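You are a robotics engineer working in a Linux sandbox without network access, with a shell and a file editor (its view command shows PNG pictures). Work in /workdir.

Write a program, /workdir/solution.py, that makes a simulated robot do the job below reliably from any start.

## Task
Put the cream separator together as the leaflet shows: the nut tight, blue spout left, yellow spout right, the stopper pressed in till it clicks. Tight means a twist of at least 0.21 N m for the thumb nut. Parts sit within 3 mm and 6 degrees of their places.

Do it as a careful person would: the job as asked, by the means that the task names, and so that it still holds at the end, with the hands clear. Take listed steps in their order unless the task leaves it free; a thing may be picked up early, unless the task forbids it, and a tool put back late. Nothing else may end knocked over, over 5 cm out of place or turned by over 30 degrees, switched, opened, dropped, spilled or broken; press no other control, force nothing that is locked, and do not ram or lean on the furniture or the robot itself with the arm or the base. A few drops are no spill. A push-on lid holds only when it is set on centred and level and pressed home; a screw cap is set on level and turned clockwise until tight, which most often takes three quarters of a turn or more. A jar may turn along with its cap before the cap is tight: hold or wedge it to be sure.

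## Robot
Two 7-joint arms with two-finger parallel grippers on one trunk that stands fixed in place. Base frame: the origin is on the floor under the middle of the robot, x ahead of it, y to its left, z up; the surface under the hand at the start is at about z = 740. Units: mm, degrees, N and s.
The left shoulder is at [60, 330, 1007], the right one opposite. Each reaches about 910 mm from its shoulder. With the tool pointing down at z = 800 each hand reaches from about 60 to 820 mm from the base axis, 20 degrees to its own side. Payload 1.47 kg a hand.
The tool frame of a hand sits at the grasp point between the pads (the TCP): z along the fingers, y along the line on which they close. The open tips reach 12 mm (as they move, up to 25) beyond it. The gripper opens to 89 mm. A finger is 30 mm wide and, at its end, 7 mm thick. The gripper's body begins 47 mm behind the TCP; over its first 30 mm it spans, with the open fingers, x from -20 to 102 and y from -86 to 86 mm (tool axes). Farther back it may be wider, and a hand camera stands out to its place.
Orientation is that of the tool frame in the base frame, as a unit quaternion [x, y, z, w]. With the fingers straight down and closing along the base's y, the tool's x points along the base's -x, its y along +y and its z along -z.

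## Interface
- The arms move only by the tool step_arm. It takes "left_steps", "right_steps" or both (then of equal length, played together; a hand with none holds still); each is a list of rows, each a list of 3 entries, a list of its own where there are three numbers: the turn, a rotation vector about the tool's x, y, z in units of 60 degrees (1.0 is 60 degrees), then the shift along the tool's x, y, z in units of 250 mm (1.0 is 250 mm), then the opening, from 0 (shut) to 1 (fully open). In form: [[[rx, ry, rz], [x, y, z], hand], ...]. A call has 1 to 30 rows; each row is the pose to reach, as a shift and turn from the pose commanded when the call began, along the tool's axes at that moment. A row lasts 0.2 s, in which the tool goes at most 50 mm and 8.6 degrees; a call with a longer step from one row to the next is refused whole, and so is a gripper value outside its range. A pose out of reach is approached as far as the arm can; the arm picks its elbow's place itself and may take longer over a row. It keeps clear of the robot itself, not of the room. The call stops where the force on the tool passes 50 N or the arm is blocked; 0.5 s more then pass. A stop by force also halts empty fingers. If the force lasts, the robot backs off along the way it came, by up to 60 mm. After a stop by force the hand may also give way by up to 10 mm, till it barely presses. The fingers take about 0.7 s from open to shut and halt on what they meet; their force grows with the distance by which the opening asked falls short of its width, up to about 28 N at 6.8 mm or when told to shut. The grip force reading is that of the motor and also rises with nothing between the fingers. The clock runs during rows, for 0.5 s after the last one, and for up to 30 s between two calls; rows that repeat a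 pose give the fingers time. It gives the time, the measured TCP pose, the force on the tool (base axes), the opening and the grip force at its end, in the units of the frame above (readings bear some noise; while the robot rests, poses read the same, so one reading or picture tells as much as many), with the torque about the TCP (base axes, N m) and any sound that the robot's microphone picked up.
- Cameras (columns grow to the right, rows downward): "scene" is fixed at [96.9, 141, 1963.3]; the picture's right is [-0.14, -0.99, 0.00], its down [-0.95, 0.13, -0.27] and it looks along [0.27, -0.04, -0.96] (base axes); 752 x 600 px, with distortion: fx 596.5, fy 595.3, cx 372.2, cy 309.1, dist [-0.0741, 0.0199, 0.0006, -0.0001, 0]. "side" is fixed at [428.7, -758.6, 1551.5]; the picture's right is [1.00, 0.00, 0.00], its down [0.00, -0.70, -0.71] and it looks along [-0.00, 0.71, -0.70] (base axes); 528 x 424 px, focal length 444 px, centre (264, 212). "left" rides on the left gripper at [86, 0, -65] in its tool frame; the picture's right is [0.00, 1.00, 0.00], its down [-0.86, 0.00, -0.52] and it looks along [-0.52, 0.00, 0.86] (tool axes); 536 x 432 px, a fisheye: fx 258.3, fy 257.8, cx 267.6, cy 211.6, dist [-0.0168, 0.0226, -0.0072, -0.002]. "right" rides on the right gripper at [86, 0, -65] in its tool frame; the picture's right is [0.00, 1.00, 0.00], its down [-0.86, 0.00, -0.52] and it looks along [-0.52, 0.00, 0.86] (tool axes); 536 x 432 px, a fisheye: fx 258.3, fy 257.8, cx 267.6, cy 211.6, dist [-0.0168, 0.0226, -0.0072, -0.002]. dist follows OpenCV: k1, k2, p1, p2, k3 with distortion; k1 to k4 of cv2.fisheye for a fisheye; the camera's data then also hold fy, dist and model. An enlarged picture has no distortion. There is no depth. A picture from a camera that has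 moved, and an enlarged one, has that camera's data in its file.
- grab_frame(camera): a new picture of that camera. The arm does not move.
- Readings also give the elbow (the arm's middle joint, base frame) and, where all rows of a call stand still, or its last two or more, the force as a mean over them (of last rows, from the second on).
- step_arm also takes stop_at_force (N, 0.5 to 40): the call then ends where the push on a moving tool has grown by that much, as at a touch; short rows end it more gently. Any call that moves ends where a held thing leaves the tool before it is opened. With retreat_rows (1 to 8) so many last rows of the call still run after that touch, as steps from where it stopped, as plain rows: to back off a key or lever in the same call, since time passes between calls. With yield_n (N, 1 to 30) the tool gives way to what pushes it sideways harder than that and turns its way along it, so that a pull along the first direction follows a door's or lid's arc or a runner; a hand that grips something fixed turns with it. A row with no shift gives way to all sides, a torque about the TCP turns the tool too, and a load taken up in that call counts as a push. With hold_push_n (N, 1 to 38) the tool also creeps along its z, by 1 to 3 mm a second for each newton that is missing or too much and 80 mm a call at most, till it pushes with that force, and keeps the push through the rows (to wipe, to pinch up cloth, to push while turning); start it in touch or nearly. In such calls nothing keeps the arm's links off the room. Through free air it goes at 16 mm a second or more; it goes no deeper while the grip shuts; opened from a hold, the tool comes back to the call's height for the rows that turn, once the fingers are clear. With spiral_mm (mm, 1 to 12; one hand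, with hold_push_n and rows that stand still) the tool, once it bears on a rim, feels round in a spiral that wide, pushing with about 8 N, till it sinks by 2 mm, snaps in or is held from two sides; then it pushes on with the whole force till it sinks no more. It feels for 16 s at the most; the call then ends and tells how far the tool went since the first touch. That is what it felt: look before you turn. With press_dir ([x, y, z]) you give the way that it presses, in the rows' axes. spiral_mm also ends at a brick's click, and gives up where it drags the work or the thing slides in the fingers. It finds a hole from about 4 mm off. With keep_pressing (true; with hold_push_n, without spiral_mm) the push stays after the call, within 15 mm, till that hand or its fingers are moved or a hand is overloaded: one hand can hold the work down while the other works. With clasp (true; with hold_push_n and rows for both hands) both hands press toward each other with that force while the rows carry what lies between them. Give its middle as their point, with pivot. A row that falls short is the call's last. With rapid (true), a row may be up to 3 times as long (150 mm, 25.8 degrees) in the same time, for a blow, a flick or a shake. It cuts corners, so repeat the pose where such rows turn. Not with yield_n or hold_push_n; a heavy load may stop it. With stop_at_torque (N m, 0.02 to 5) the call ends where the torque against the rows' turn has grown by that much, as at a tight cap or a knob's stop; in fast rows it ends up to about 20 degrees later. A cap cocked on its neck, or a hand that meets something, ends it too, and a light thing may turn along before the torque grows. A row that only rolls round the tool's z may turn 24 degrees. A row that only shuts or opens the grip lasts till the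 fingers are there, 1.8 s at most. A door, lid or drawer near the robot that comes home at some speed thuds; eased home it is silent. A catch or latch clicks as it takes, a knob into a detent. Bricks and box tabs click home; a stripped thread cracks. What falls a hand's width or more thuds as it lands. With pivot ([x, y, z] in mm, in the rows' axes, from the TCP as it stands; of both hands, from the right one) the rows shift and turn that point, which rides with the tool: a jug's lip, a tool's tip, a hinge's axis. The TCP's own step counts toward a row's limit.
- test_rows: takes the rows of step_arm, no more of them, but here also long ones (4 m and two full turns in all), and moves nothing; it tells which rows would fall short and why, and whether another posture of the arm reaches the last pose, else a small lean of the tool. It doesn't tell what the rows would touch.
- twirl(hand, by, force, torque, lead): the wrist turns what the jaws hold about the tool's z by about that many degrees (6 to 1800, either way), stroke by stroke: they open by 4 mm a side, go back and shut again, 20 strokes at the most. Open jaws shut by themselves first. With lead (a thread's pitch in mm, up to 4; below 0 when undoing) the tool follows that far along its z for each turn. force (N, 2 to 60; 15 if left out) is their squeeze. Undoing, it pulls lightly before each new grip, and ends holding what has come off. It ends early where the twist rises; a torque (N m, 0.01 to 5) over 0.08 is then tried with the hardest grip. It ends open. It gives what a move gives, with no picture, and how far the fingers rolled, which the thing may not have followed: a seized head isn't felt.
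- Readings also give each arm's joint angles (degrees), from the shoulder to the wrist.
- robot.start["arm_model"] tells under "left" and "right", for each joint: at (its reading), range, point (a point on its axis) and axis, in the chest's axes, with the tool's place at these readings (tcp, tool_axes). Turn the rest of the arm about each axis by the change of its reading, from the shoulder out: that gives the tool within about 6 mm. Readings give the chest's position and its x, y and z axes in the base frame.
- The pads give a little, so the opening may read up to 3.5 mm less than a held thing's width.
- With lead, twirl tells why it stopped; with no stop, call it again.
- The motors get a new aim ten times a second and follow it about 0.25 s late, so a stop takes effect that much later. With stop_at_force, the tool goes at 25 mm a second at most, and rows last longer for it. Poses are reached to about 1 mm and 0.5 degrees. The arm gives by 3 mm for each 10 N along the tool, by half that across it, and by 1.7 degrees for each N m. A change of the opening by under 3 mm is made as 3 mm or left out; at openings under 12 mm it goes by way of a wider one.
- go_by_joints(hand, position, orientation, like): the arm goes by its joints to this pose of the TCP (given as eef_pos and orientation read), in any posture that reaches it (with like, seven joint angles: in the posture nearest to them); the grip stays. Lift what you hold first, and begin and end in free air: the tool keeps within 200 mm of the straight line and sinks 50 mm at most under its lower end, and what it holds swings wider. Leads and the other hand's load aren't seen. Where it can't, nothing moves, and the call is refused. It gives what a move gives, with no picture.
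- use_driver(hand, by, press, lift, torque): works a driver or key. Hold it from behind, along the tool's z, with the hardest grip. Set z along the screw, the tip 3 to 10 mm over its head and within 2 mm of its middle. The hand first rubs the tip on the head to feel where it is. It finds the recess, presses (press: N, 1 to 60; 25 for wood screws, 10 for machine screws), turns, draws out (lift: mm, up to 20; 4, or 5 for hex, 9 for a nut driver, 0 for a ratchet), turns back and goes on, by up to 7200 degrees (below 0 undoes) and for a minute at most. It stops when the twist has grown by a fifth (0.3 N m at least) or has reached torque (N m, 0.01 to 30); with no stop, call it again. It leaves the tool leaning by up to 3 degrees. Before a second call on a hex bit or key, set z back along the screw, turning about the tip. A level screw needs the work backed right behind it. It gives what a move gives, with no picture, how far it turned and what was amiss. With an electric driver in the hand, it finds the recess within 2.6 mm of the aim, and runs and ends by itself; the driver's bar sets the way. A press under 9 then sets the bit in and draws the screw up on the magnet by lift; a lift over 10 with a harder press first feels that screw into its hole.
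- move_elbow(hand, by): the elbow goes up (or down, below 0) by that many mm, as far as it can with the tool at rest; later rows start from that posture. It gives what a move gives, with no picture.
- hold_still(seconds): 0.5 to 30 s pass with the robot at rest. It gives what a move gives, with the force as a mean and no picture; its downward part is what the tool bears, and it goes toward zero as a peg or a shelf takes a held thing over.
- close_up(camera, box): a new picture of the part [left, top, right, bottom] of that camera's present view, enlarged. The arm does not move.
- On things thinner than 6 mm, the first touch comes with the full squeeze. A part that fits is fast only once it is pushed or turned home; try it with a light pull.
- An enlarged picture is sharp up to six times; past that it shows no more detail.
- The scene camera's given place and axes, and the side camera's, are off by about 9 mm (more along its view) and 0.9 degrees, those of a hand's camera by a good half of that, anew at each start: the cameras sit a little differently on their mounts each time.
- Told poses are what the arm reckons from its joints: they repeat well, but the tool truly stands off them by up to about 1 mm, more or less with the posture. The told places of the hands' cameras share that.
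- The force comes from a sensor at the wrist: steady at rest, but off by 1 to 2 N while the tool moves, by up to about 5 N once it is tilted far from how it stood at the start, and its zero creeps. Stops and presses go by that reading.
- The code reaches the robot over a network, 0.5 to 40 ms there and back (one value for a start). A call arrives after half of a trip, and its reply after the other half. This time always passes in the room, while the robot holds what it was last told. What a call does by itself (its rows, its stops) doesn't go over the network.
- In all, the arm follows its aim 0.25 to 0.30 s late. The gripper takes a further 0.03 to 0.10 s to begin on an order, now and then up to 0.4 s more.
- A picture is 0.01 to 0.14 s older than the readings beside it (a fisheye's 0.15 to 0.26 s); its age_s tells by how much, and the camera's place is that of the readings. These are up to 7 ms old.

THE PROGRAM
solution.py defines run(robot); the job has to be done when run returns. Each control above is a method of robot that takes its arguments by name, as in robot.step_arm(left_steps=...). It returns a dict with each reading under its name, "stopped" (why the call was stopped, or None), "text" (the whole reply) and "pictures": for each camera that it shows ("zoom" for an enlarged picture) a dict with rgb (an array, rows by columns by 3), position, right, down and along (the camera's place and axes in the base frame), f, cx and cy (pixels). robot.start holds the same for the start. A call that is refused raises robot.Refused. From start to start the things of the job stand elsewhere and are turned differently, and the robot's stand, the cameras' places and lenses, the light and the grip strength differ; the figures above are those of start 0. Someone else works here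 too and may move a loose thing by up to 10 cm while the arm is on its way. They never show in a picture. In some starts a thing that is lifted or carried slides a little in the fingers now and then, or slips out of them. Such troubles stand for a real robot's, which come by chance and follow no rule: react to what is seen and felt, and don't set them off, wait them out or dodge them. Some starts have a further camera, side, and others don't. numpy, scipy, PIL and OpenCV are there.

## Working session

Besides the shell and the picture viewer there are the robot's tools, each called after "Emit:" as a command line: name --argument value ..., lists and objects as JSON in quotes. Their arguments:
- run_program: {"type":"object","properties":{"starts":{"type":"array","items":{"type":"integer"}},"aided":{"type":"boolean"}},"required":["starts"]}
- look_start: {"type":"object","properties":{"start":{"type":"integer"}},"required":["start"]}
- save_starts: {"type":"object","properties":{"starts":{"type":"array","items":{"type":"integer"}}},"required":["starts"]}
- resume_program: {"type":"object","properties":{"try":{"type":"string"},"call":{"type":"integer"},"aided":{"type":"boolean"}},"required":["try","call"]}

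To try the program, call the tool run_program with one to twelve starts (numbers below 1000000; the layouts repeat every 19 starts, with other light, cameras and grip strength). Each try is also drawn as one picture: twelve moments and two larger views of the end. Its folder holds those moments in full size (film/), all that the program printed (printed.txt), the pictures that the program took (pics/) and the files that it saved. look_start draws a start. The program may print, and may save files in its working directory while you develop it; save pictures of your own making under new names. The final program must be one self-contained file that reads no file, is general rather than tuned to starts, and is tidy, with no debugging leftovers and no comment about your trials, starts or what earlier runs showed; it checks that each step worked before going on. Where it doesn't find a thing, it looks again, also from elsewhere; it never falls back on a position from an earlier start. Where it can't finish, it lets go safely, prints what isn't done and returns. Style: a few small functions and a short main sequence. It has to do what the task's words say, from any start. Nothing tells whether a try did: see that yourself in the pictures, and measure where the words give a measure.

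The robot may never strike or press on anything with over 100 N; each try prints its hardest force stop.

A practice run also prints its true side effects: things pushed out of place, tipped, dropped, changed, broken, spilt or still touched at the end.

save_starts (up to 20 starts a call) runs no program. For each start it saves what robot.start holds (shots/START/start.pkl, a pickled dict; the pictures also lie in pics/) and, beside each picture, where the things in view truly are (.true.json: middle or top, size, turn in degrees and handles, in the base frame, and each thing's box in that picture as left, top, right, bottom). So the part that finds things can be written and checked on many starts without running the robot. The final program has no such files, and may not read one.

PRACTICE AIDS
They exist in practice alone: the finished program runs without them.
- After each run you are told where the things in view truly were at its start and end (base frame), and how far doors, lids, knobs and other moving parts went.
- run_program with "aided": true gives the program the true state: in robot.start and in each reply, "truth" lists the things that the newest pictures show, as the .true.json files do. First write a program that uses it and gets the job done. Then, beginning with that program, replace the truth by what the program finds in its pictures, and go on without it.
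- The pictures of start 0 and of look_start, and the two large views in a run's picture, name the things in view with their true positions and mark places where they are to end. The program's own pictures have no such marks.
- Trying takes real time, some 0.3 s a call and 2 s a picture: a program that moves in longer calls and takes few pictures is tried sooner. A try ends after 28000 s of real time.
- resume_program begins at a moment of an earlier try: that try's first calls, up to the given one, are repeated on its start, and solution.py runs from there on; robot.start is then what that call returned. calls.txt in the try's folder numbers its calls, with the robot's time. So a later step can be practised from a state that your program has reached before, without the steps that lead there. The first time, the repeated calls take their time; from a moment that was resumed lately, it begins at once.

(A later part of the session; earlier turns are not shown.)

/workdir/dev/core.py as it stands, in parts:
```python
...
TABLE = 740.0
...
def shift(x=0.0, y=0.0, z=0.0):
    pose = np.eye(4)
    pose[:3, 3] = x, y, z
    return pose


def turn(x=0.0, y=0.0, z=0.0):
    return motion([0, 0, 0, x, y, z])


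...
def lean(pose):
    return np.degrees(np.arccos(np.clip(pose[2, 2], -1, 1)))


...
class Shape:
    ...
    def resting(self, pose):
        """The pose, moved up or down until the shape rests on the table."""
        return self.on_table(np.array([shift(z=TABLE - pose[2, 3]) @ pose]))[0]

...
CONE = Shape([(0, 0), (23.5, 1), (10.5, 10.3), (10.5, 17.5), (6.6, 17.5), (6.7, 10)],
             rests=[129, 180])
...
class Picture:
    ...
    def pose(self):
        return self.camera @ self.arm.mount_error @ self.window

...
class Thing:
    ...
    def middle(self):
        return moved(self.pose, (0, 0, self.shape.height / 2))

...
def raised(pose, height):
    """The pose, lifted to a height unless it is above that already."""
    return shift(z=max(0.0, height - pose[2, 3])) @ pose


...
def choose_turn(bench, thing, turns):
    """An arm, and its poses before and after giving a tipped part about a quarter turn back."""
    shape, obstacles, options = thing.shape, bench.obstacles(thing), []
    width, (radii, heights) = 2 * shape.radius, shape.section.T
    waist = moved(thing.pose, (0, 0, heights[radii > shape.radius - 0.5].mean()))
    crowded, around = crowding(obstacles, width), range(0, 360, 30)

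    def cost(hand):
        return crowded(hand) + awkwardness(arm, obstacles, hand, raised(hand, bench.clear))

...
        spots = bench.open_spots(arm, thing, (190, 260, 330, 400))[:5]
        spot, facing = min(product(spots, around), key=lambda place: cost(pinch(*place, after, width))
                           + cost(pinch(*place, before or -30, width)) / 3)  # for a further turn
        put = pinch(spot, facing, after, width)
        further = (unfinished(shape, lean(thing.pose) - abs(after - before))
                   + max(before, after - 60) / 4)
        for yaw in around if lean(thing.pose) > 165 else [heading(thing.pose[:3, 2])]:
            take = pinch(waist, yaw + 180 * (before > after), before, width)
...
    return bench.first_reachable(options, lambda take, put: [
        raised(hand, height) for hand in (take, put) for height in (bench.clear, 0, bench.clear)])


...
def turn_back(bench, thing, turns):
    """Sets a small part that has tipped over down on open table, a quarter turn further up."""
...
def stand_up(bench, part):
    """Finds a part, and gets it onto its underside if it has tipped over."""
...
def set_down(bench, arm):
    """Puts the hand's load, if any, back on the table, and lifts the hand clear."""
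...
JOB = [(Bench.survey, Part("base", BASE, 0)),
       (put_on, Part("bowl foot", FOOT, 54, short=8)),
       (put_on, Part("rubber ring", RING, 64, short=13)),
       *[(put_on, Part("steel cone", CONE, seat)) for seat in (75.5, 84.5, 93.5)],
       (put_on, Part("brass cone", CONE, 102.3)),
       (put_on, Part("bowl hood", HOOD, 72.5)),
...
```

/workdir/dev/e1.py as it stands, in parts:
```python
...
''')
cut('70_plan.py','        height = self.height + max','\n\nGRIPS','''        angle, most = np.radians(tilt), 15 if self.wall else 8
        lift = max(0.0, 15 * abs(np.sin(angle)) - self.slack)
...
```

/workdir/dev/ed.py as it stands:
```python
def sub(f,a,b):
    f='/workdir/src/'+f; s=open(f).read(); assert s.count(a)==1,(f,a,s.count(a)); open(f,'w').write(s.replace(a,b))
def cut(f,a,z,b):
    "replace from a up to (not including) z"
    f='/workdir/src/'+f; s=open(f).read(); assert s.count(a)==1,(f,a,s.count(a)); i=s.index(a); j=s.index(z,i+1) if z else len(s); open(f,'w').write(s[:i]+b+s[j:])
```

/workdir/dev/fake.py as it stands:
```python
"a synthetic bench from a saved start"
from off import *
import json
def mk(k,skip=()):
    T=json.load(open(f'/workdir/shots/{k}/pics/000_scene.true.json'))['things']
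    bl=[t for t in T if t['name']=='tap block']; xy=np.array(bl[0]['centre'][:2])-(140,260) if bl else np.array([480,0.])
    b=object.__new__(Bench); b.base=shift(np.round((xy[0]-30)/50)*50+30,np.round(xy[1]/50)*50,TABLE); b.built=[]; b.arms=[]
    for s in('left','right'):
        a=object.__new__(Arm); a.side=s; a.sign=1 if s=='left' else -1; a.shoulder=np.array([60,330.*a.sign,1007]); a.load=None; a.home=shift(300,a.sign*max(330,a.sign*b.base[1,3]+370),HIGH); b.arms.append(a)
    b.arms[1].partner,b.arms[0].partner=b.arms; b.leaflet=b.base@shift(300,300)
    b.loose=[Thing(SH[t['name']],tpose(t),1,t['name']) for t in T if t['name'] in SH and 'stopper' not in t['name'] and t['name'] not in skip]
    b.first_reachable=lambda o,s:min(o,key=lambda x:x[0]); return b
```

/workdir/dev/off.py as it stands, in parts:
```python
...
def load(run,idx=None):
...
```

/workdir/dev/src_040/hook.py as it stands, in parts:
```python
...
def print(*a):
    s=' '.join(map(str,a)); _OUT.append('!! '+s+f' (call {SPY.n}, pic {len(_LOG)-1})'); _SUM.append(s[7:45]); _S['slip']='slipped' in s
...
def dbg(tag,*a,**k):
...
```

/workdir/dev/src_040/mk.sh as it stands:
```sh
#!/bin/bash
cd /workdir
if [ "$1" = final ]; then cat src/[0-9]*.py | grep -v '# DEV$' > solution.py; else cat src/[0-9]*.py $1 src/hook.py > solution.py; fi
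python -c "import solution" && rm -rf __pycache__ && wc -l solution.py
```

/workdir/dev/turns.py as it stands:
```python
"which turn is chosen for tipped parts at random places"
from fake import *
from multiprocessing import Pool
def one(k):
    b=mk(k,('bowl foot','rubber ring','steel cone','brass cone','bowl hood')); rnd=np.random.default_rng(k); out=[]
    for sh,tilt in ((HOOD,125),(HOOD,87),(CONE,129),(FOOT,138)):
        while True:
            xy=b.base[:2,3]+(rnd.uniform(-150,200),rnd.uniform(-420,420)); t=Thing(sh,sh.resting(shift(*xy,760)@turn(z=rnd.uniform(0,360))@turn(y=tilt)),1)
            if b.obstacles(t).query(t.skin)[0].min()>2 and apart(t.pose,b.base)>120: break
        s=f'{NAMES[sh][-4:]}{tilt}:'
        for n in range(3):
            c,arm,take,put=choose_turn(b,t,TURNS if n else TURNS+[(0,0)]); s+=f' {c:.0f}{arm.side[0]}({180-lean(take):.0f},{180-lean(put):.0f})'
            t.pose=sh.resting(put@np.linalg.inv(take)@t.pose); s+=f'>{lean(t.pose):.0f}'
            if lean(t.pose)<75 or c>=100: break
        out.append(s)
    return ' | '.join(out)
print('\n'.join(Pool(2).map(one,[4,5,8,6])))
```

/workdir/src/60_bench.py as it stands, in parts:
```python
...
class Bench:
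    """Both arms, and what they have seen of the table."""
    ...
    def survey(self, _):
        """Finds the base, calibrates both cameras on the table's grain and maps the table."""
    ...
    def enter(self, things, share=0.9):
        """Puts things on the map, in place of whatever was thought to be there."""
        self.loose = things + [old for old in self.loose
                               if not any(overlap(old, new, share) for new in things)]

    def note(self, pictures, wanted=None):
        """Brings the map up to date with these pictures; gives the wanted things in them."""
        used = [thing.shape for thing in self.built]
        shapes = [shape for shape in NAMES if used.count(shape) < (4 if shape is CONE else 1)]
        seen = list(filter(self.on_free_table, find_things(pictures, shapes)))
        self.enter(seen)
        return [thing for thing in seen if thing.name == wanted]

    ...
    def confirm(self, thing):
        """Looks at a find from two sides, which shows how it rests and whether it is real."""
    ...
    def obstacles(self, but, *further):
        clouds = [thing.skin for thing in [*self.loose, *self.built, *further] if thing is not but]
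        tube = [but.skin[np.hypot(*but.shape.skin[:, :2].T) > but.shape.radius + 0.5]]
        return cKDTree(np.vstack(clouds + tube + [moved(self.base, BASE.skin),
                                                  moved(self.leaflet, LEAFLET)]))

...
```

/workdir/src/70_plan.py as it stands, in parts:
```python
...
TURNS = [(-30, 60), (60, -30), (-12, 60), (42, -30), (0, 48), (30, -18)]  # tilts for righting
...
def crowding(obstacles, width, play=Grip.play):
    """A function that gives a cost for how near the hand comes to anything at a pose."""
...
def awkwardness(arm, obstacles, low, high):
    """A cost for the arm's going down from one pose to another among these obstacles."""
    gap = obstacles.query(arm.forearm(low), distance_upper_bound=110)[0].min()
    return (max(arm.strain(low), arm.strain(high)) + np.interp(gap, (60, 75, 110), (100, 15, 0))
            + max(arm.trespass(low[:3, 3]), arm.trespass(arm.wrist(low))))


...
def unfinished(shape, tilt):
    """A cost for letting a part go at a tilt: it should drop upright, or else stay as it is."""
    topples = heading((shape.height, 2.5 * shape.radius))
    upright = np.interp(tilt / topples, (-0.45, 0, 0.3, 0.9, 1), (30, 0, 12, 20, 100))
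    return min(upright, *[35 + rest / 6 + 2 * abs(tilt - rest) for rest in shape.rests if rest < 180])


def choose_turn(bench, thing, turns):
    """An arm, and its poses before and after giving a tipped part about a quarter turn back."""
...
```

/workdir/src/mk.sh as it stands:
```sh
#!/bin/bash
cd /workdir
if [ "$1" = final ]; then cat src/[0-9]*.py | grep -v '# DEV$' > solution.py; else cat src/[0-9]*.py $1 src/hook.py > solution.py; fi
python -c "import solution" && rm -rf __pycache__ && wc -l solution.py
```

Emit:
resume_program --try "040_start128" --call 238 --aided true

```text
start 128: the program ran to its end; ended at 1550 s after 589 calls; force stops 0; side effects: none; picture: runs/043_start128/film.png
truly, at the start (base frame, mm): bowl foot middle [300.0, 231.0, 755.0], turned -26.0 degrees; rubber ring middle [411.0, 256.0, 744.0], turned -22.0 degrees; steel cone middle [323.0, 116.0, 749.0], turned 128.0 degrees; steel cone middle [563.0, 411.0, 749.0], turned -32.0 degrees; steel cone middle [397.0, 373.0, 749.0], turned -119.0 degrees; brass cone middle [507.0, 170.0, 749.0], turned 124.0 degrees; bowl hood middle [302.0, 454.0, 768.0], turned 68.0 degrees; blue spout middle [311.0, -39.0, 765.0], turned 77.0 degrees; yellow spout middle [576.0, -87.0, 764.0], turned 33.0 degrees; float chamber middle [302.0, -222.0, 761.0], turned 18.0 degrees; milk float middle [475.0, 518.0, 751.0], turned -31.0 degrees; milk tank middle [486.0, -353.0, 777.0], turned 120.0 degrees; thumb nut middle [507.0, 289.0, 747.0], turned -112.0 degrees; tank stopper middle [627.0, 296.0, 750.0], turned -22.0 degrees; tap block middle [570.0, 310.0, 751.0], turned -90.0 degrees; separator leaflet middle [788.0, 423.0, 873.0], turned -91.0 degrees
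truly, at the end (base frame, mm): bowl foot middle [430.0, 50.0, 809.0], turned -43.0 degrees; rubber ring middle [430.0, 50.0, 808.0], turned 127.0 degrees; steel cone middle [430.0, 50.0, 824.0], turned 156.0 degrees; steel cone middle [553.0, 172.0, 749.0], turned -105.0 degrees; steel cone middle [430.0, 49.0, 834.0], turned -160.0 degrees; brass cone middle [504.0, 170.0, 749.0], turned 125.0 degrees; bowl hood middle [302.0, 454.0, 768.0], turned 68.0 degrees; blue spout middle [311.0, -39.0, 765.0], turned 77.0 degrees; yellow spout middle [576.0, -87.0, 764.0], turned 33.0 degrees; float chamber middle [302.0, -222.0, 761.0], turned 18.0 degrees; milk float middle [475.0, 518.0, 751.0], turned -31.0 degrees; milk tank middle [486.0, -353.0, 777.0], turned 120.0 degrees; thumb nut middle [507.0, 289.0, 747.0], turned -112.0 degrees; tank stopper middle [627.0, 296.0, 750.0], turned -22.0 degrees; tap block middle [570.0, 310.0, 751.0], turned -90.0 degrees
p (steel cone): it is nowhere to be se | p (steel cone): it is nowhere to be se | p (steel cone): it is nowhere to be se | p (steel cone): it is nowhere to be se | p (steel cone): it is nowhere to be se | p (steel cone): it is nowhere to be se | p (steel cone): it is nowhere to be se | p (steel cone): it is nowhere to be se | base [429 51] elbow 465 972 real 2580
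```

```bash
cd /workdir; grep -v 'elbow\|fingers \[\|survey\|^  File\|^    ' runs/043_start128/dbg.txt | sed 's/-0\.0/0/g; s/ 0\.0/ 0/g' | cut -c1-150
```

```text
== right steel cone call 80 t 470 cpu 101
== stand_up steel cone call 80 t 470 cpu 101
 confirm p29 ev4 d[-4.8 -5.0 8.9 20.3 11.8 2.5] err[-36.4 -683.6 -71.5] lean108/1
 confirm p31 ev3 d[1.5 0.2 0 0 0 128.6] err[-69.7 -662.1 -70.3] lean129/0
 confirm p33 ev4 d[5.2 8.9 5.2 4.0 17.0 -10.4] err[-212.4 -677.2 -65.1] lean112/0
!! stand_up (steel cone): it is nowhere to be seen (call 151, pic 33)
 confirm p43 ev4 d[-0.9 -9.3 8.1 27.8 -27.7 11.7] err[-49.0 -687.2 -72.2] lean100/1
 confirm p45 ev3 d[1.7 -8.1 3.9 17.6 -15.1 7.0] err[-181.5 419.8 3.6] lean157/0
 confirm p47 ev3 d[-7.3 -1.5 13.6 -8.7 13.5 2.0] err[-85.4 -622.9 -66.7] lean124/1
!! stand_up (steel cone): it is nowhere to be seen (call 215, pic 47)
 confirm p57 ev3 d[8.7 -4.8 5.9 19.7 -2.0 9.1] err[-39.3 -684.4 -64.4] lean109/0
 confirm p59 ev2 d[3.6 -10.7 0 -20.2 11.0 9.0] err[-185.8 422.7 4.7] lean128/0
 confirm p61 ev2 d[-6.8 2.1 1.9 -12.4 -15.5 -3.5] err[-101.4 32.6 6.6] lean123/0
!! stand_up (steel cone): it is nowhere to be seen (call 279, pic 61)
 confirm p71 ev4 d[9.3 -5.4 6.0 20.4 -4.7 11.0] err[-39.4 -684.6 -64.3] lean109/0
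 confirm p73 ev4 d[1.9 0.3 3.8 17.1 -3.2 8.2] err[-238.6 152.9 -66.6] lean117/0
 confirm p75 ev3 d[-6.2 -8.4 0 0 0 -106.7] err[-105.6 20.8 4.7] lean129/0
!! stand_up (steel cone): it is nowhere to be seen (call 340, pic 75)
 confirm p85 ev4 d[-2.3 -8.4 7.9 26.8 -20.4 6.6] err[-19.4 -686.5 -72.4] lean101/1
 confirm p87 ev2 d[1.9 -4.8 6.1 4.6 16.3 1.2] err[-185.8 434.8 10.7] lean121/0
 confirm p89 ev3 d[-4.6 9.5 11.3 -4.8 -12.5 2.2] err[-97.4 45.3 11.0] lean167/0
 confirm p91 ev3 d[-7.5 9.2 8.0 -20.3 4.3 6.1] err[-85.2 -609.6 -62.4] lean112/0
!! stand_up (steel cone): it is nowhere to be seen (call 413, pic 91)
 confirm p101 ev5 d[12.1 -9.2 8.1 28.8 -10.6 5.4] err[-19.8 -687.2 -72.2] lean100/1
 confirm p103 ev3 d[-3.4 -3.5 0 0 0 153.7] err[-74.7 -665.2 -70.3] lean129/0
!! stand_up (steel cone): it is nowhere to be seen (call 466, pic 103)
 confirm p113 ev4 d[-0.5 -5.7 6.5 22.0 -0.8 -7.4] err[-32.7 -684.9 -63.8] lean107/0
!! stand_up (steel cone): it is nowhere to be seen (call 512, pic 113)
 confirm p123 ev4 d[-5.4 -7.9 9.4 26.9 -0.5 -1.7] err[-35.1 -686.2 -70.9] lean102/1
 confirm p125 ev3 d[8.5 -9.4 12.2 2.5 19.9 -1.4] err[-174.4 419.3 11.9] lean160/0
 confirm p127 ev2 d[-3.7 3.5 4.5 -9.1 12.1 -5.0] err[-76.2 -658.6 -65.8] lean115/0
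 confirm p129 ev2 d[-8.1 6.5 0 0 0 -143.1] err[-105.7 34.8 4.7] lean129/0
!! stand_up (steel cone): it is nowhere to be seen (call 587, pic 129)
```

```bash
cd /workdir/dev; cat > x.py <<'EOF'

# ---- dev harness: rights the cone that lies upside down
def run(robot):
    bench = Bench(robot); bench.survey(0)
    part=next(p for a,p in JOB if p.name=='steel cone'); dbg('step', part, bench, 'right')
    t=Thing(CONE,CONE.resting(shift(553,172,760)@turn(y=180)),1,'steel cone'); bench.confirm(t); bench.enter([t])
    try: turn_back(bench,t,TURNS)
    except Trouble as e: print('       '+str(e)); set_down(bench,bench.active)
    for _ in range(2):
        try: stand_up(bench,part); break
        except Trouble as e: print('       '+str(e)); set_down(bench,bench.active)
EOF
cd ..; src/mk.sh dev/x.py
```

```text
1521 solution.py
```

Emit:
resume_program --try "040_start128" --call 238 --aided true

```text
start 128: the program ran to its end; ended at 796 s after 209 calls; force stops 0; side effects: none; picture: runs/044_start128/film.png
truly, at the start (base frame, mm): bowl foot middle [300.0, 231.0, 755.0], turned -26.0 degrees; rubber ring middle [411.0, 256.0, 744.0], turned -22.0 degrees; steel cone middle [323.0, 116.0, 749.0], turned 128.0 degrees; steel cone middle [563.0, 411.0, 749.0], turned -32.0 degrees; steel cone middle [397.0, 373.0, 749.0], turned -119.0 degrees; brass cone middle [507.0, 170.0, 749.0], turned 124.0 degrees; bowl hood middle [302.0, 454.0, 768.0], turned 68.0 degrees; blue spout middle [311.0, -39.0, 765.0], turned 77.0 degrees; yellow spout middle [576.0, -87.0, 764.0], turned 33.0 degrees; float chamber middle [302.0, -222.0, 761.0], turned 18.0 degrees; milk float middle [475.0, 518.0, 751.0], turned -31.0 degrees; milk tank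 middle [486.0, -353.0, 777.0], turned 120.0 degrees; thumb nut middle [507.0, 289.0, 747.0], turned -112.0 degrees; tank stopper middle [627.0, 296.0, 750.0], turned -22.0 degrees; tap block middle [570.0, 310.0, 751.0], turned -90.0 degrees; separator leaflet middle [788.0, 423.0, 873.0], turned -91.0 degrees
truly, at the end (base frame, mm): bowl foot middle [430.0, 50.0, 809.0], turned -43.0 degrees; rubber ring middle [430.0, 50.0, 808.0], turned 127.0 degrees; steel cone middle [430.0, 50.0, 824.0], turned 156.0 degrees; steel cone middle [553.0, 172.0, 749.0], turned -105.0 degrees; steel cone middle [430.0, 49.0, 834.0], turned -160.0 degrees; brass cone middle [504.0, 170.0, 749.0], turned 125.0 degrees; bowl hood middle [302.0, 454.0, 768.0], turned 68.0 degrees; blue spout middle [311.0, -39.0, 765.0], turned 77.0 degrees; yellow spout middle [576.0, -87.0, 764.0], turned 33.0 degrees; float chamber middle [302.0, -222.0, 761.0], turned 18.0 degrees; milk float middle [475.0, 518.0, 751.0], turned -31.0 degrees; milk tank middle [486.0, -353.0, 777.0], turned 120.0 degrees; thumb nut middle [507.0, 289.0, 747.0], turned -112.0 degrees; tank stopper middle [627.0, 296.0, 750.0], turned -22.0 degrees
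no hand can get there | it is nowhere to be seen | it is nowhere to be seen | base [429 51] elbow 393 982 real 813
```

```bash
cd /workdir; grep -v 'elbow\|fingers \[\|survey\|^  File\|^    \| ev[0-9] ' runs/044_start128/dbg.txt | sed 's/-0\.0/0/g; s/ 0\.0/ 0/g' | cut -c1-150
```

```text
== right steel cone call 80 t 470 cpu 122
 confirm p18 ev22 d[-2.1 0.6 0.8 -0.7 1.2 0.1] err[-2.1 0.6 0.5] lean179/180
!!        no hand can get there (call 91, pic 18)
!!        it is nowhere to be seen (call 155, pic 33)
!!        it is nowhere to be seen (call 208, pic 45)
```

```bash
cd /workdir/dev; cat > e.py <<'EOF'
from ed import *
sub('70_plan.py','35 + rest / 6 +','30 + rest / 15 +')
EOF
python e.py; cat > t.py <<'EOF'
from fake import *
b=mk(14,('bowl foot','rubber ring','steel cone')); t=Thing(CONE,CONE.resting(shift(551,172.6,760)@turn(y=180)),1)
b.first_reachable=lambda o,s:sorted(o,key=lambda x:x[0])[:8]
for x in b.loose:
    if x.name=='brass cone': x.pose[:2,3]=504,170
ob=b.obstacles(t); cr=crowding(ob,47)
for c,arm,take,put in choose_turn(b,t,TURNS+[(0,0)]): print(round(c),arm.side,round(180-lean(take)),round(180-lean(put)),[(round(cr(h)),round(awkwardness(arm,ob,h,raised(h,b.clear)))) for h in (take,put)])
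EOF
python t.py
```

```text
51 left 0 48 [(0, 0), (0, 6)]
53 left 0 48 [(2, 0), (0, 6)]
55 left 0 48 [(4, 0), (0, 6)]
57 left 0 48 [(2, 4), (0, 6)]
58 left 30 18 [(1, 5), (0, 0)]
63 left 30 18 [(2, 9), (0, 0)]
67 left 30 18 [(0, 15), (0, 0)]
74 left 30 18 [(7, 15), (0, 0)]
```

```bash
cd /workdir; grep survey runs/044_start128/dbg.txt | tail -1 | cut -c1-300; grep survey runs/042_start128/dbg.txt | tail -1 | cut -c1-300; sed -n '316,333p' runs/044_start128/calls.txt | tr '\n' ';'; grep -n -A28 'def choose_turn' src/70_plan.py
```

```text
survey [428.5 50.6]0.3 [429.3 50.9]0.1 leaf[689 423] miank60 boood49 blout34 flber29 thnut28 mioat28 yeout28 brone27 taock25 taper22 booot12
survey [428.4 50.6]0.2 [429.4 50.9]0.1 leaf[690 423] miank61 boood49 blout34 flber28 yeout28 brone28 mioat28 thnut28 taock25 taper22 booot13
316 469.4 s close_up;317 470.4 s hold_still;318 470.5 s close_up;319 501.2 s step_arm;320 506.2 s step_arm;321 507.0 s step_arm;322 507.0 s test_rows;323 510.4 s step_arm;324 511.4 s hold_still;325 511.4 s close_up;326 511.5 s test_rows;327 512.9 s step_arm;328 513.9 s hold_still;329 513.9 s close_up;330 520.7 s step_arm;331 520.7 s test_rows;332 521.8 s step_arm;333 522.8 s hold_still;96:def choose_turn(bench, thing, turns):
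97-    """An arm, and its poses before and after giving a tipped part about a quarter turn back."""
98-    shape, obstacles, options = thing.shape, bench.obstacles(thing), []
99-    width, (radii, heights) = 2 * shape.radius, shape.section.T
100-    waist = moved(thing.pose, (0, 0, heights[radii > shape.radius - 0.5].mean()))
101-    crowded, around = crowding(obstacles, width), range(0, 360, 30)
102-
103-    def cost(hand):
104-        return crowded(hand) + awkwardness(arm, obstacles, hand, raised(hand, bench.clear))
105-
106-    for arm, (before, after) in product(bench.arms, turns):
107-        spots = bench.open_spots(arm, thing, (190, 260, 330, 400))[:5]
108-        spot, facing = min(product(spots, around), key=lambda place: cost(pinch(*place, after, width))
109-                           + cost(pinch(*place, before or -30, width)) / 3)  # for a further turn
110-        put = pinch(spot, facing, after, width)
111-        further = unfinished(shape, lean(thing.pose) - abs(after - before)) + max(before, 0) / 4
112-        for yaw in around if lean(thing.pose) > 165 else [heading(thing.pose[:3, 2])]:
113-            take = pinch(waist, yaw + 180 * (before > after), before, width)
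114-            options.append((cost(take) + cost(put) + further, arm, take, put))
115-    return bench.first_reachable(options, lambda take, put: [
116-        raised(hand, height) for hand in (take, put) for height in (bench.clear, 0, bench.clear)])
117-
118-
119-def lying_grips(bench, stopper, obstacles, holds):
120-    """The (cost, arm, pose, width) of each way to take the lying stopper."""
121-    to_tip = heading(-stopper.pose[:3, 2])
122-    for arm, (along, width), about, tilt in product(bench.arms, holds, (0, 180), GRIPS[STOPPER].tilts):
123-        x, y, z = moved(stopper.pose, (0, 0, along))
124-        z = max(z - 6, TABLE + 2 + 15 * abs(np.sin(np.radians(tilt))))
```

```bash
cd /workdir/dev; cat > t.py <<'EOF'
from fake import *
b=mk(14); first=[1,2,3,4,9,10,11,12]; A,P=load('044_start128',first+[18]); b.leaflet=shift(689,423,TABLE); b.base=A['left'].base; b.loose=[]
b.note([P[i] for i in first]); print([(t.name,t.middle[:2].round()) for t in b.loose if 'foot' in t.name])
t=Thing(CONE,P[18].fits[0][1],1); b.enter([t]); print(t.pose,[x.name for x in b.loose])
b.first_reachable=lambda o,s:sorted(o,key=lambda x:x[0])[:5]
ob=b.obstacles(t); cr=crowding(ob,47)
for c,arm,take,put in choose_turn(b,t,TURNS): print(round(c),arm.side,round(180-lean(take)),round(180-lean(put)),[(round(cr(h)),round(awkwardness(arm,ob,h,raised(h,b.clear)))) for h in (take,put)])
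EOF
OMP_NUM_THREADS=1 python t.py
```

```text
[('bowl foot', array([550., 173.]))]
[[ -1.    -0.    -0.02 551.11]
 [ -0.     1.    -0.01 172.71]
 [  0.02  -0.01  -1.   758.26]
 [  0.     0.     0.     1.  ]] ['', 'milk tank', 'bowl hood', 'blue spout', 'float chamber', 'thumb nut', 'milk float', 'yellow spout', 'brass cone', 'tap block', 'tank stopper']
99 left 30 18 [(43, 5), (0, 1)]
115 left 30 18 [(63, 2), (0, 1)]
118 left 30 18 [(52, 15), (0, 1)]
120 left 42 30 [(19, 2), (4, 1)]
122 left 0 48 [(73, 1), (0, 6)]
```

```bash
cd /workdir; src/mk.sh dev/x.py
```

```text
1521 solution.py
```

Emit:
resume_program --try "040_start128" --call 238 --aided true

```text
start 128: the program ran to its end; ended at 777 s after 199 calls; force stops 0; side effects: none; picture: runs/045_start128/film.png
truly, at the start (base frame, mm): bowl foot middle [300.0, 231.0, 755.0], turned -26.0 degrees; rubber ring middle [411.0, 256.0, 744.0], turned -22.0 degrees; steel cone middle [323.0, 116.0, 749.0], turned 128.0 degrees; steel cone middle [563.0, 411.0, 749.0], turned -32.0 degrees; steel cone middle [397.0, 373.0, 749.0], turned -119.0 degrees; brass cone middle [507.0, 170.0, 749.0], turned 124.0 degrees; bowl hood middle [302.0, 454.0, 768.0], turned 68.0 degrees; blue spout middle [311.0, -39.0, 765.0], turned 77.0 degrees; yellow spout middle [576.0, -87.0, 764.0], turned 33.0 degrees; float chamber middle [302.0, -222.0, 761.0], turned 18.0 degrees; milk float middle [475.0, 518.0, 751.0], turned -31.0 degrees; milk tank middle [486.0, -353.0, 777.0], turned 120.0 degrees; thumb nut middle [507.0, 289.0, 747.0], turned -112.0 degrees; tank stopper middle [627.0, 296.0, 750.0], turned -22.0 degrees; tap block middle [570.0, 310.0, 751.0], turned -90.0 degrees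; separator leaflet middle [788.0, 423.0, 873.0], turned -91.0 degrees
truly, at the end (base frame, mm): bowl foot middle [430.0, 50.0, 809.0], turned -43.0 degrees; rubber ring middle [430.0, 50.0, 808.0], turned 127.0 degrees; steel cone middle [430.0, 50.0, 824.0], turned 156.0 degrees; steel cone middle [553.0, 172.0, 749.0], turned -105.0 degrees; steel cone middle [430.0, 49.0, 834.0], turned -160.0 degrees; brass cone middle [504.0, 170.0, 749.0], turned 125.0 degrees; bowl hood middle [302.0, 454.0, 768.0], turned 68.0 degrees; blue spout middle [311.0, -39.0, 765.0], turned 77.0 degrees; yellow spout middle [576.0, -87.0, 764.0], turned 33.0 degrees; float chamber middle [302.0, -222.0, 761.0], turned 18.0 degrees; milk float middle [475.0, 518.0, 751.0], turned -31.0 degrees; milk tank middle [486.0, -353.0, 777.0], turned 120.0 degrees; thumb nut middle [507.0, 289.0, 747.0], turned -112.0 degrees; tank stopper middle [627.0, 296.0, 750.0], turned -22.0 degrees; tap block middle [570.0, 310.0, 751.0], turned -90.0 degrees
no hand can get there | it is nowhere to be seen | it is nowhere to be seen | base [428 51] elbow 455 985 real 780
```

```bash
cd /workdir; grep -v 'elbow\|fingers \[\|survey\|^  File\|^    \| ev[0-9] ' runs/045_start128/dbg.txt | sed 's/-0\.0/0/g; s/ 0\.0/ 0/g' | cut -c1-150
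```

```text
== right steel cone call 80 t 469 cpu 106
 confirm p18 ev21 d[-1.8 0.7 0 0 0 0] err[-1.8 0.7 -0.2] lean180/180
!!        no hand can get there (call 91, pic 18)
!!        it is nowhere to be seen (call 145, pic 31)
!!        it is nowhere to be seen (call 198, pic 43)
```

```bash
cd /workdir/dev; cat > e.py <<'EOF'
from ed import *
sub('70_plan.py','(30, 0, 12, 20, 100))','(15, 0, 6, 10, 70))')
sub('70_plan.py','[30 + rest / 15 + 2 * abs(tilt - rest) for rest in shape.rests if rest < 180]','[10 + rest / 10 + 1.3 * abs(tilt - rest) for rest in shape.rests]')
sub('70_plan.py','''        further = unfinished(shape, lean(thing.pose) - abs(after - before)) + max(before, 0) / 4
''','''        further = (unfinished(shape, lean(thing.pose) - abs(after - before))
                   + max(before, 0) / 4 + 20 * (before == after))
''')
EOF
python e.py; sed -i 's/((HOOD,125),(HOOD,87),(CONE,129),(FOOT,138))/((HOOD,125),(CONE,180),(CONE,129),(FOOT,180),(NUT,180),(FLOAT,143))/; s/\[4,5,8,6\]/[0,1,3,9,10,14]/' turns.py; OMP_NUM_THREADS=1 python turns.py; cd ..; src/mk.sh dev/x.py
```

```text
hood125: 15l(30,60)>35 | cone180: 29l(0,48)>132 26l(12,60)>60 | cone129: 83l(42,30)>57 | foot180: 44l(0,48)>132 27l(12,60)>60 |  nut180: 28l(30,60)>90 13l(0,48)>42 | loat143: 26l(0,48)>95 18l(0,48)>47
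hood125: 37l(30,60)>35 | cone180: 42l(0,48)>132 19l(12,60)>60 | cone129: 23l(12,60)>57 | foot180: 34r(0,48)>132 21r(12,60)>60 |  nut180: 37r(30,60)>90 11r(0,48)>42 | loat143: 125l(0,48)>95
hood125: 56r(30,18)>77 32r(30,18)>29 | cone180: 32l(0,48)>132 17l(12,60)>60 | cone129: 18r(12,60)>57 | foot180: 36r(0,48)>132 66r(12,60)>60 |  nut180: 53l(0,0)>180 27l(30,60)>90 15l(0,48)>42 | loat143: 52r(30,60)>53
hood125: 45r(60,30)>35 | cone180: 29l(0,48)>132 17l(12,60)>60 | cone129: 17l(12,60)>57 | foot180: 34l(0,48)>132 18l(12,60)>60 |  nut180: 33l(30,60)>90 14l(0,48)>42 | loat143: 24l(30,60)>53
hood125: 22r(30,60)>35 | cone180: 33l(0,48)>132 24l(12,60)>60 | cone129: 17l(30,60)>39 | foot180: 39l(0,48)>132 23l(12,60)>60 |  nut180: 34r(30,60)>90 23r(0,48)>42 | loat143: 36l(0,48)>95 19l(0,48)>47
hood125: 43l(0,48)>77 10l(12,60)>5 | cone180: 32l(0,48)>132 18l(12,60)>60 | cone129: 16l(12,60)>57 | foot180: 37l(0,48)>132 18l(12,60)>60 |  nut180: 51r(0,0)>180 79r(0,48)>132 137r(0,48)>84 | loat143: 44r(0,48)>95 92r(0,48)>47
1522 solution.py
```

Emit:
resume_program --try "040_start128" --call 238 --aided true

```text
start 128: the program ran to its end; ended at 1012 s after 295 calls; force stops 0; side effects: none; picture: runs/046_start128/film.png
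truly, at the start (base frame, mm): bowl foot middle [300.0, 231.0, 755.0], turned -26.0 degrees; rubber ring middle [411.0, 256.0, 744.0], turned -22.0 degrees; steel cone middle [323.0, 116.0, 749.0], turned 128.0 degrees; steel cone middle [563.0, 411.0, 749.0], turned -32.0 degrees; steel cone middle [397.0, 373.0, 749.0], turned -119.0 degrees; brass cone middle [507.0, 170.0, 749.0], turned 124.0 degrees; bowl hood middle [302.0, 454.0, 768.0], turned 68.0 degrees; blue spout middle [311.0, -39.0, 765.0], turned 77.0 degrees; yellow spout middle [576.0, -87.0, 764.0], turned 33.0 degrees; float chamber middle [302.0, -222.0, 761.0], turned 18.0 degrees; milk float middle [475.0, 518.0, 751.0], turned -31.0 degrees; milk tank middle [486.0, -353.0, 777.0], turned 120.0 degrees; thumb nut middle [507.0, 289.0, 747.0], turned -112.0 degrees; tank stopper middle [627.0, 296.0, 750.0], turned -22.0 degrees; tap block middle [570.0, 310.0, 751.0], turned -90.0 degrees; separator leaflet middle [788.0, 423.0, 873.0], turned -91.0 degrees
truly, at the end (base frame, mm): bowl foot middle [430.0, 50.0, 809.0], turned -43.0 degrees; rubber ring middle [430.0, 50.0, 808.0], turned 127.0 degrees; steel cone middle [430.0, 50.0, 824.0], turned 156.0 degrees; steel cone middle [437.0, 374.0, 749.0], turned -14.0 degrees; steel cone middle [430.0, 49.0, 834.0], turned -160.0 degrees; brass cone middle [504.0, 170.0, 749.0], turned 125.0 degrees; bowl hood middle [302.0, 454.0, 768.0], turned 68.0 degrees; blue spout middle [311.0, -39.0, 765.0], turned 77.0 degrees; yellow spout middle [576.0, -87.0, 764.0], turned 33.0 degrees; float chamber middle [302.0, -222.0, 761.0], turned 18.0 degrees; milk float middle [475.0, 518.0, 751.0], turned -31.0 degrees; milk tank middle [486.0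, -353.0, 777.0], turned 120.0 degrees; thumb nut middle [507.0, 289.0, 747.0], turned -112.0 degrees; tank stopper middle [627.0, 296.0, 750.0], turned -22.0 degrees; tap block middle [570.0, 310.0, 751.0], turned -90.0 degrees; separator leaflet middle [788.0, 423.0, 873.0], turned -91.0 degrees
 | base [429 51] elbow 548 1102 real 1109
```

```bash
cd /workdir; grep -v 'elbow\|fingers \[\|survey\|^  File\|^    \| ev[0-9] ' runs/046_start128/dbg.txt | sed 's/-0\.0/0/g; s/ 0\.0/ 0/g' | cut -c1-150
```

```text
== right steel cone call 81 t 471 cpu 96
 confirm p18 ev22 d[-1.8 0.8 1.1 -0.5 0.7 2.7] err[-1.8 0.8 0.8] lean179/180
 turn left [558.7 177.1 772.3] -141 150 [442.6 245.1 768.0] 63 162
 hover p19 ev25 d[0.1 -0.9 0 0 0 -2.8] err[-1.7 -0.1 0.8] lean179/180
 confirm p32 ev21 d[0.5 0.2 0 0 0 -4.1]
 turn left [431.7 227.1 773.5] -15 180 [446.3 229.6 768.1] 148 132
 hover p33 ev13 d[0.0 0.3 0 0 0 2.9]
 confirm p46 ev19 d[1.2 0.5 0.8 1.8 -4.1 4.5] err[-0.7 1.4 0.5] lean176/180
 turn left [431.7 255.2 774.3] 11 180 [446.3 229.6 768.1] 148 132
 hover p47 ev15 d[0.4 -0.5 0 0 0 -4.3] err[-0.3 0.9 0.5] lean176/180
 confirm p51 ev14 d[1.2 -1.5 4.9 -123.7 72.3 59.0] err[-1.7 0.5 -0.3] lean129/129
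 turn left [437.5 243.3 775.2] 126 168 [432.6 367.8 766.0] 89 120
 hover p52 ev24 d[-0.3 -0.9 0 0 0 1.2] err[-2.1 -0.5 -0.3] lean129/129
 confirm p55 ev31 d[0 0.1 0 0 0 0] err[-1.9 0.3 -0.2] lean0/0
```

```bash
cd /workdir && ls && ls src && cat src/mk.sh && wc -l src/*.py
```

```text
dev
pics
runs
shots
solution.py
src
start0
10_geom.py
20_shapes.py
30_vision.py
40_find.py
50_arm.py
60_bench.py
70_plan.py
80_job.py
hook.py
mk.sh
#!/bin/bash
cd /workdir
if [ "$1" = final ]; then cat src/[0-9]*.py | grep -v '# DEV$' > solution.py; else cat src/[0-9]*.py $1 src/hook.py > solution.py; fi
python -c "import solution" && rm -rf __pycache__ && wc -l solution.py
   82 src/10_geom.py
  143 src/20_shapes.py
  206 src/30_vision.py
  178 src/40_find.py
  208 src/50_arm.py
  163 src/60_bench.py
  140 src/70_plan.py
  340 src/80_job.py
   51 src/hook.py
 1511 total
```

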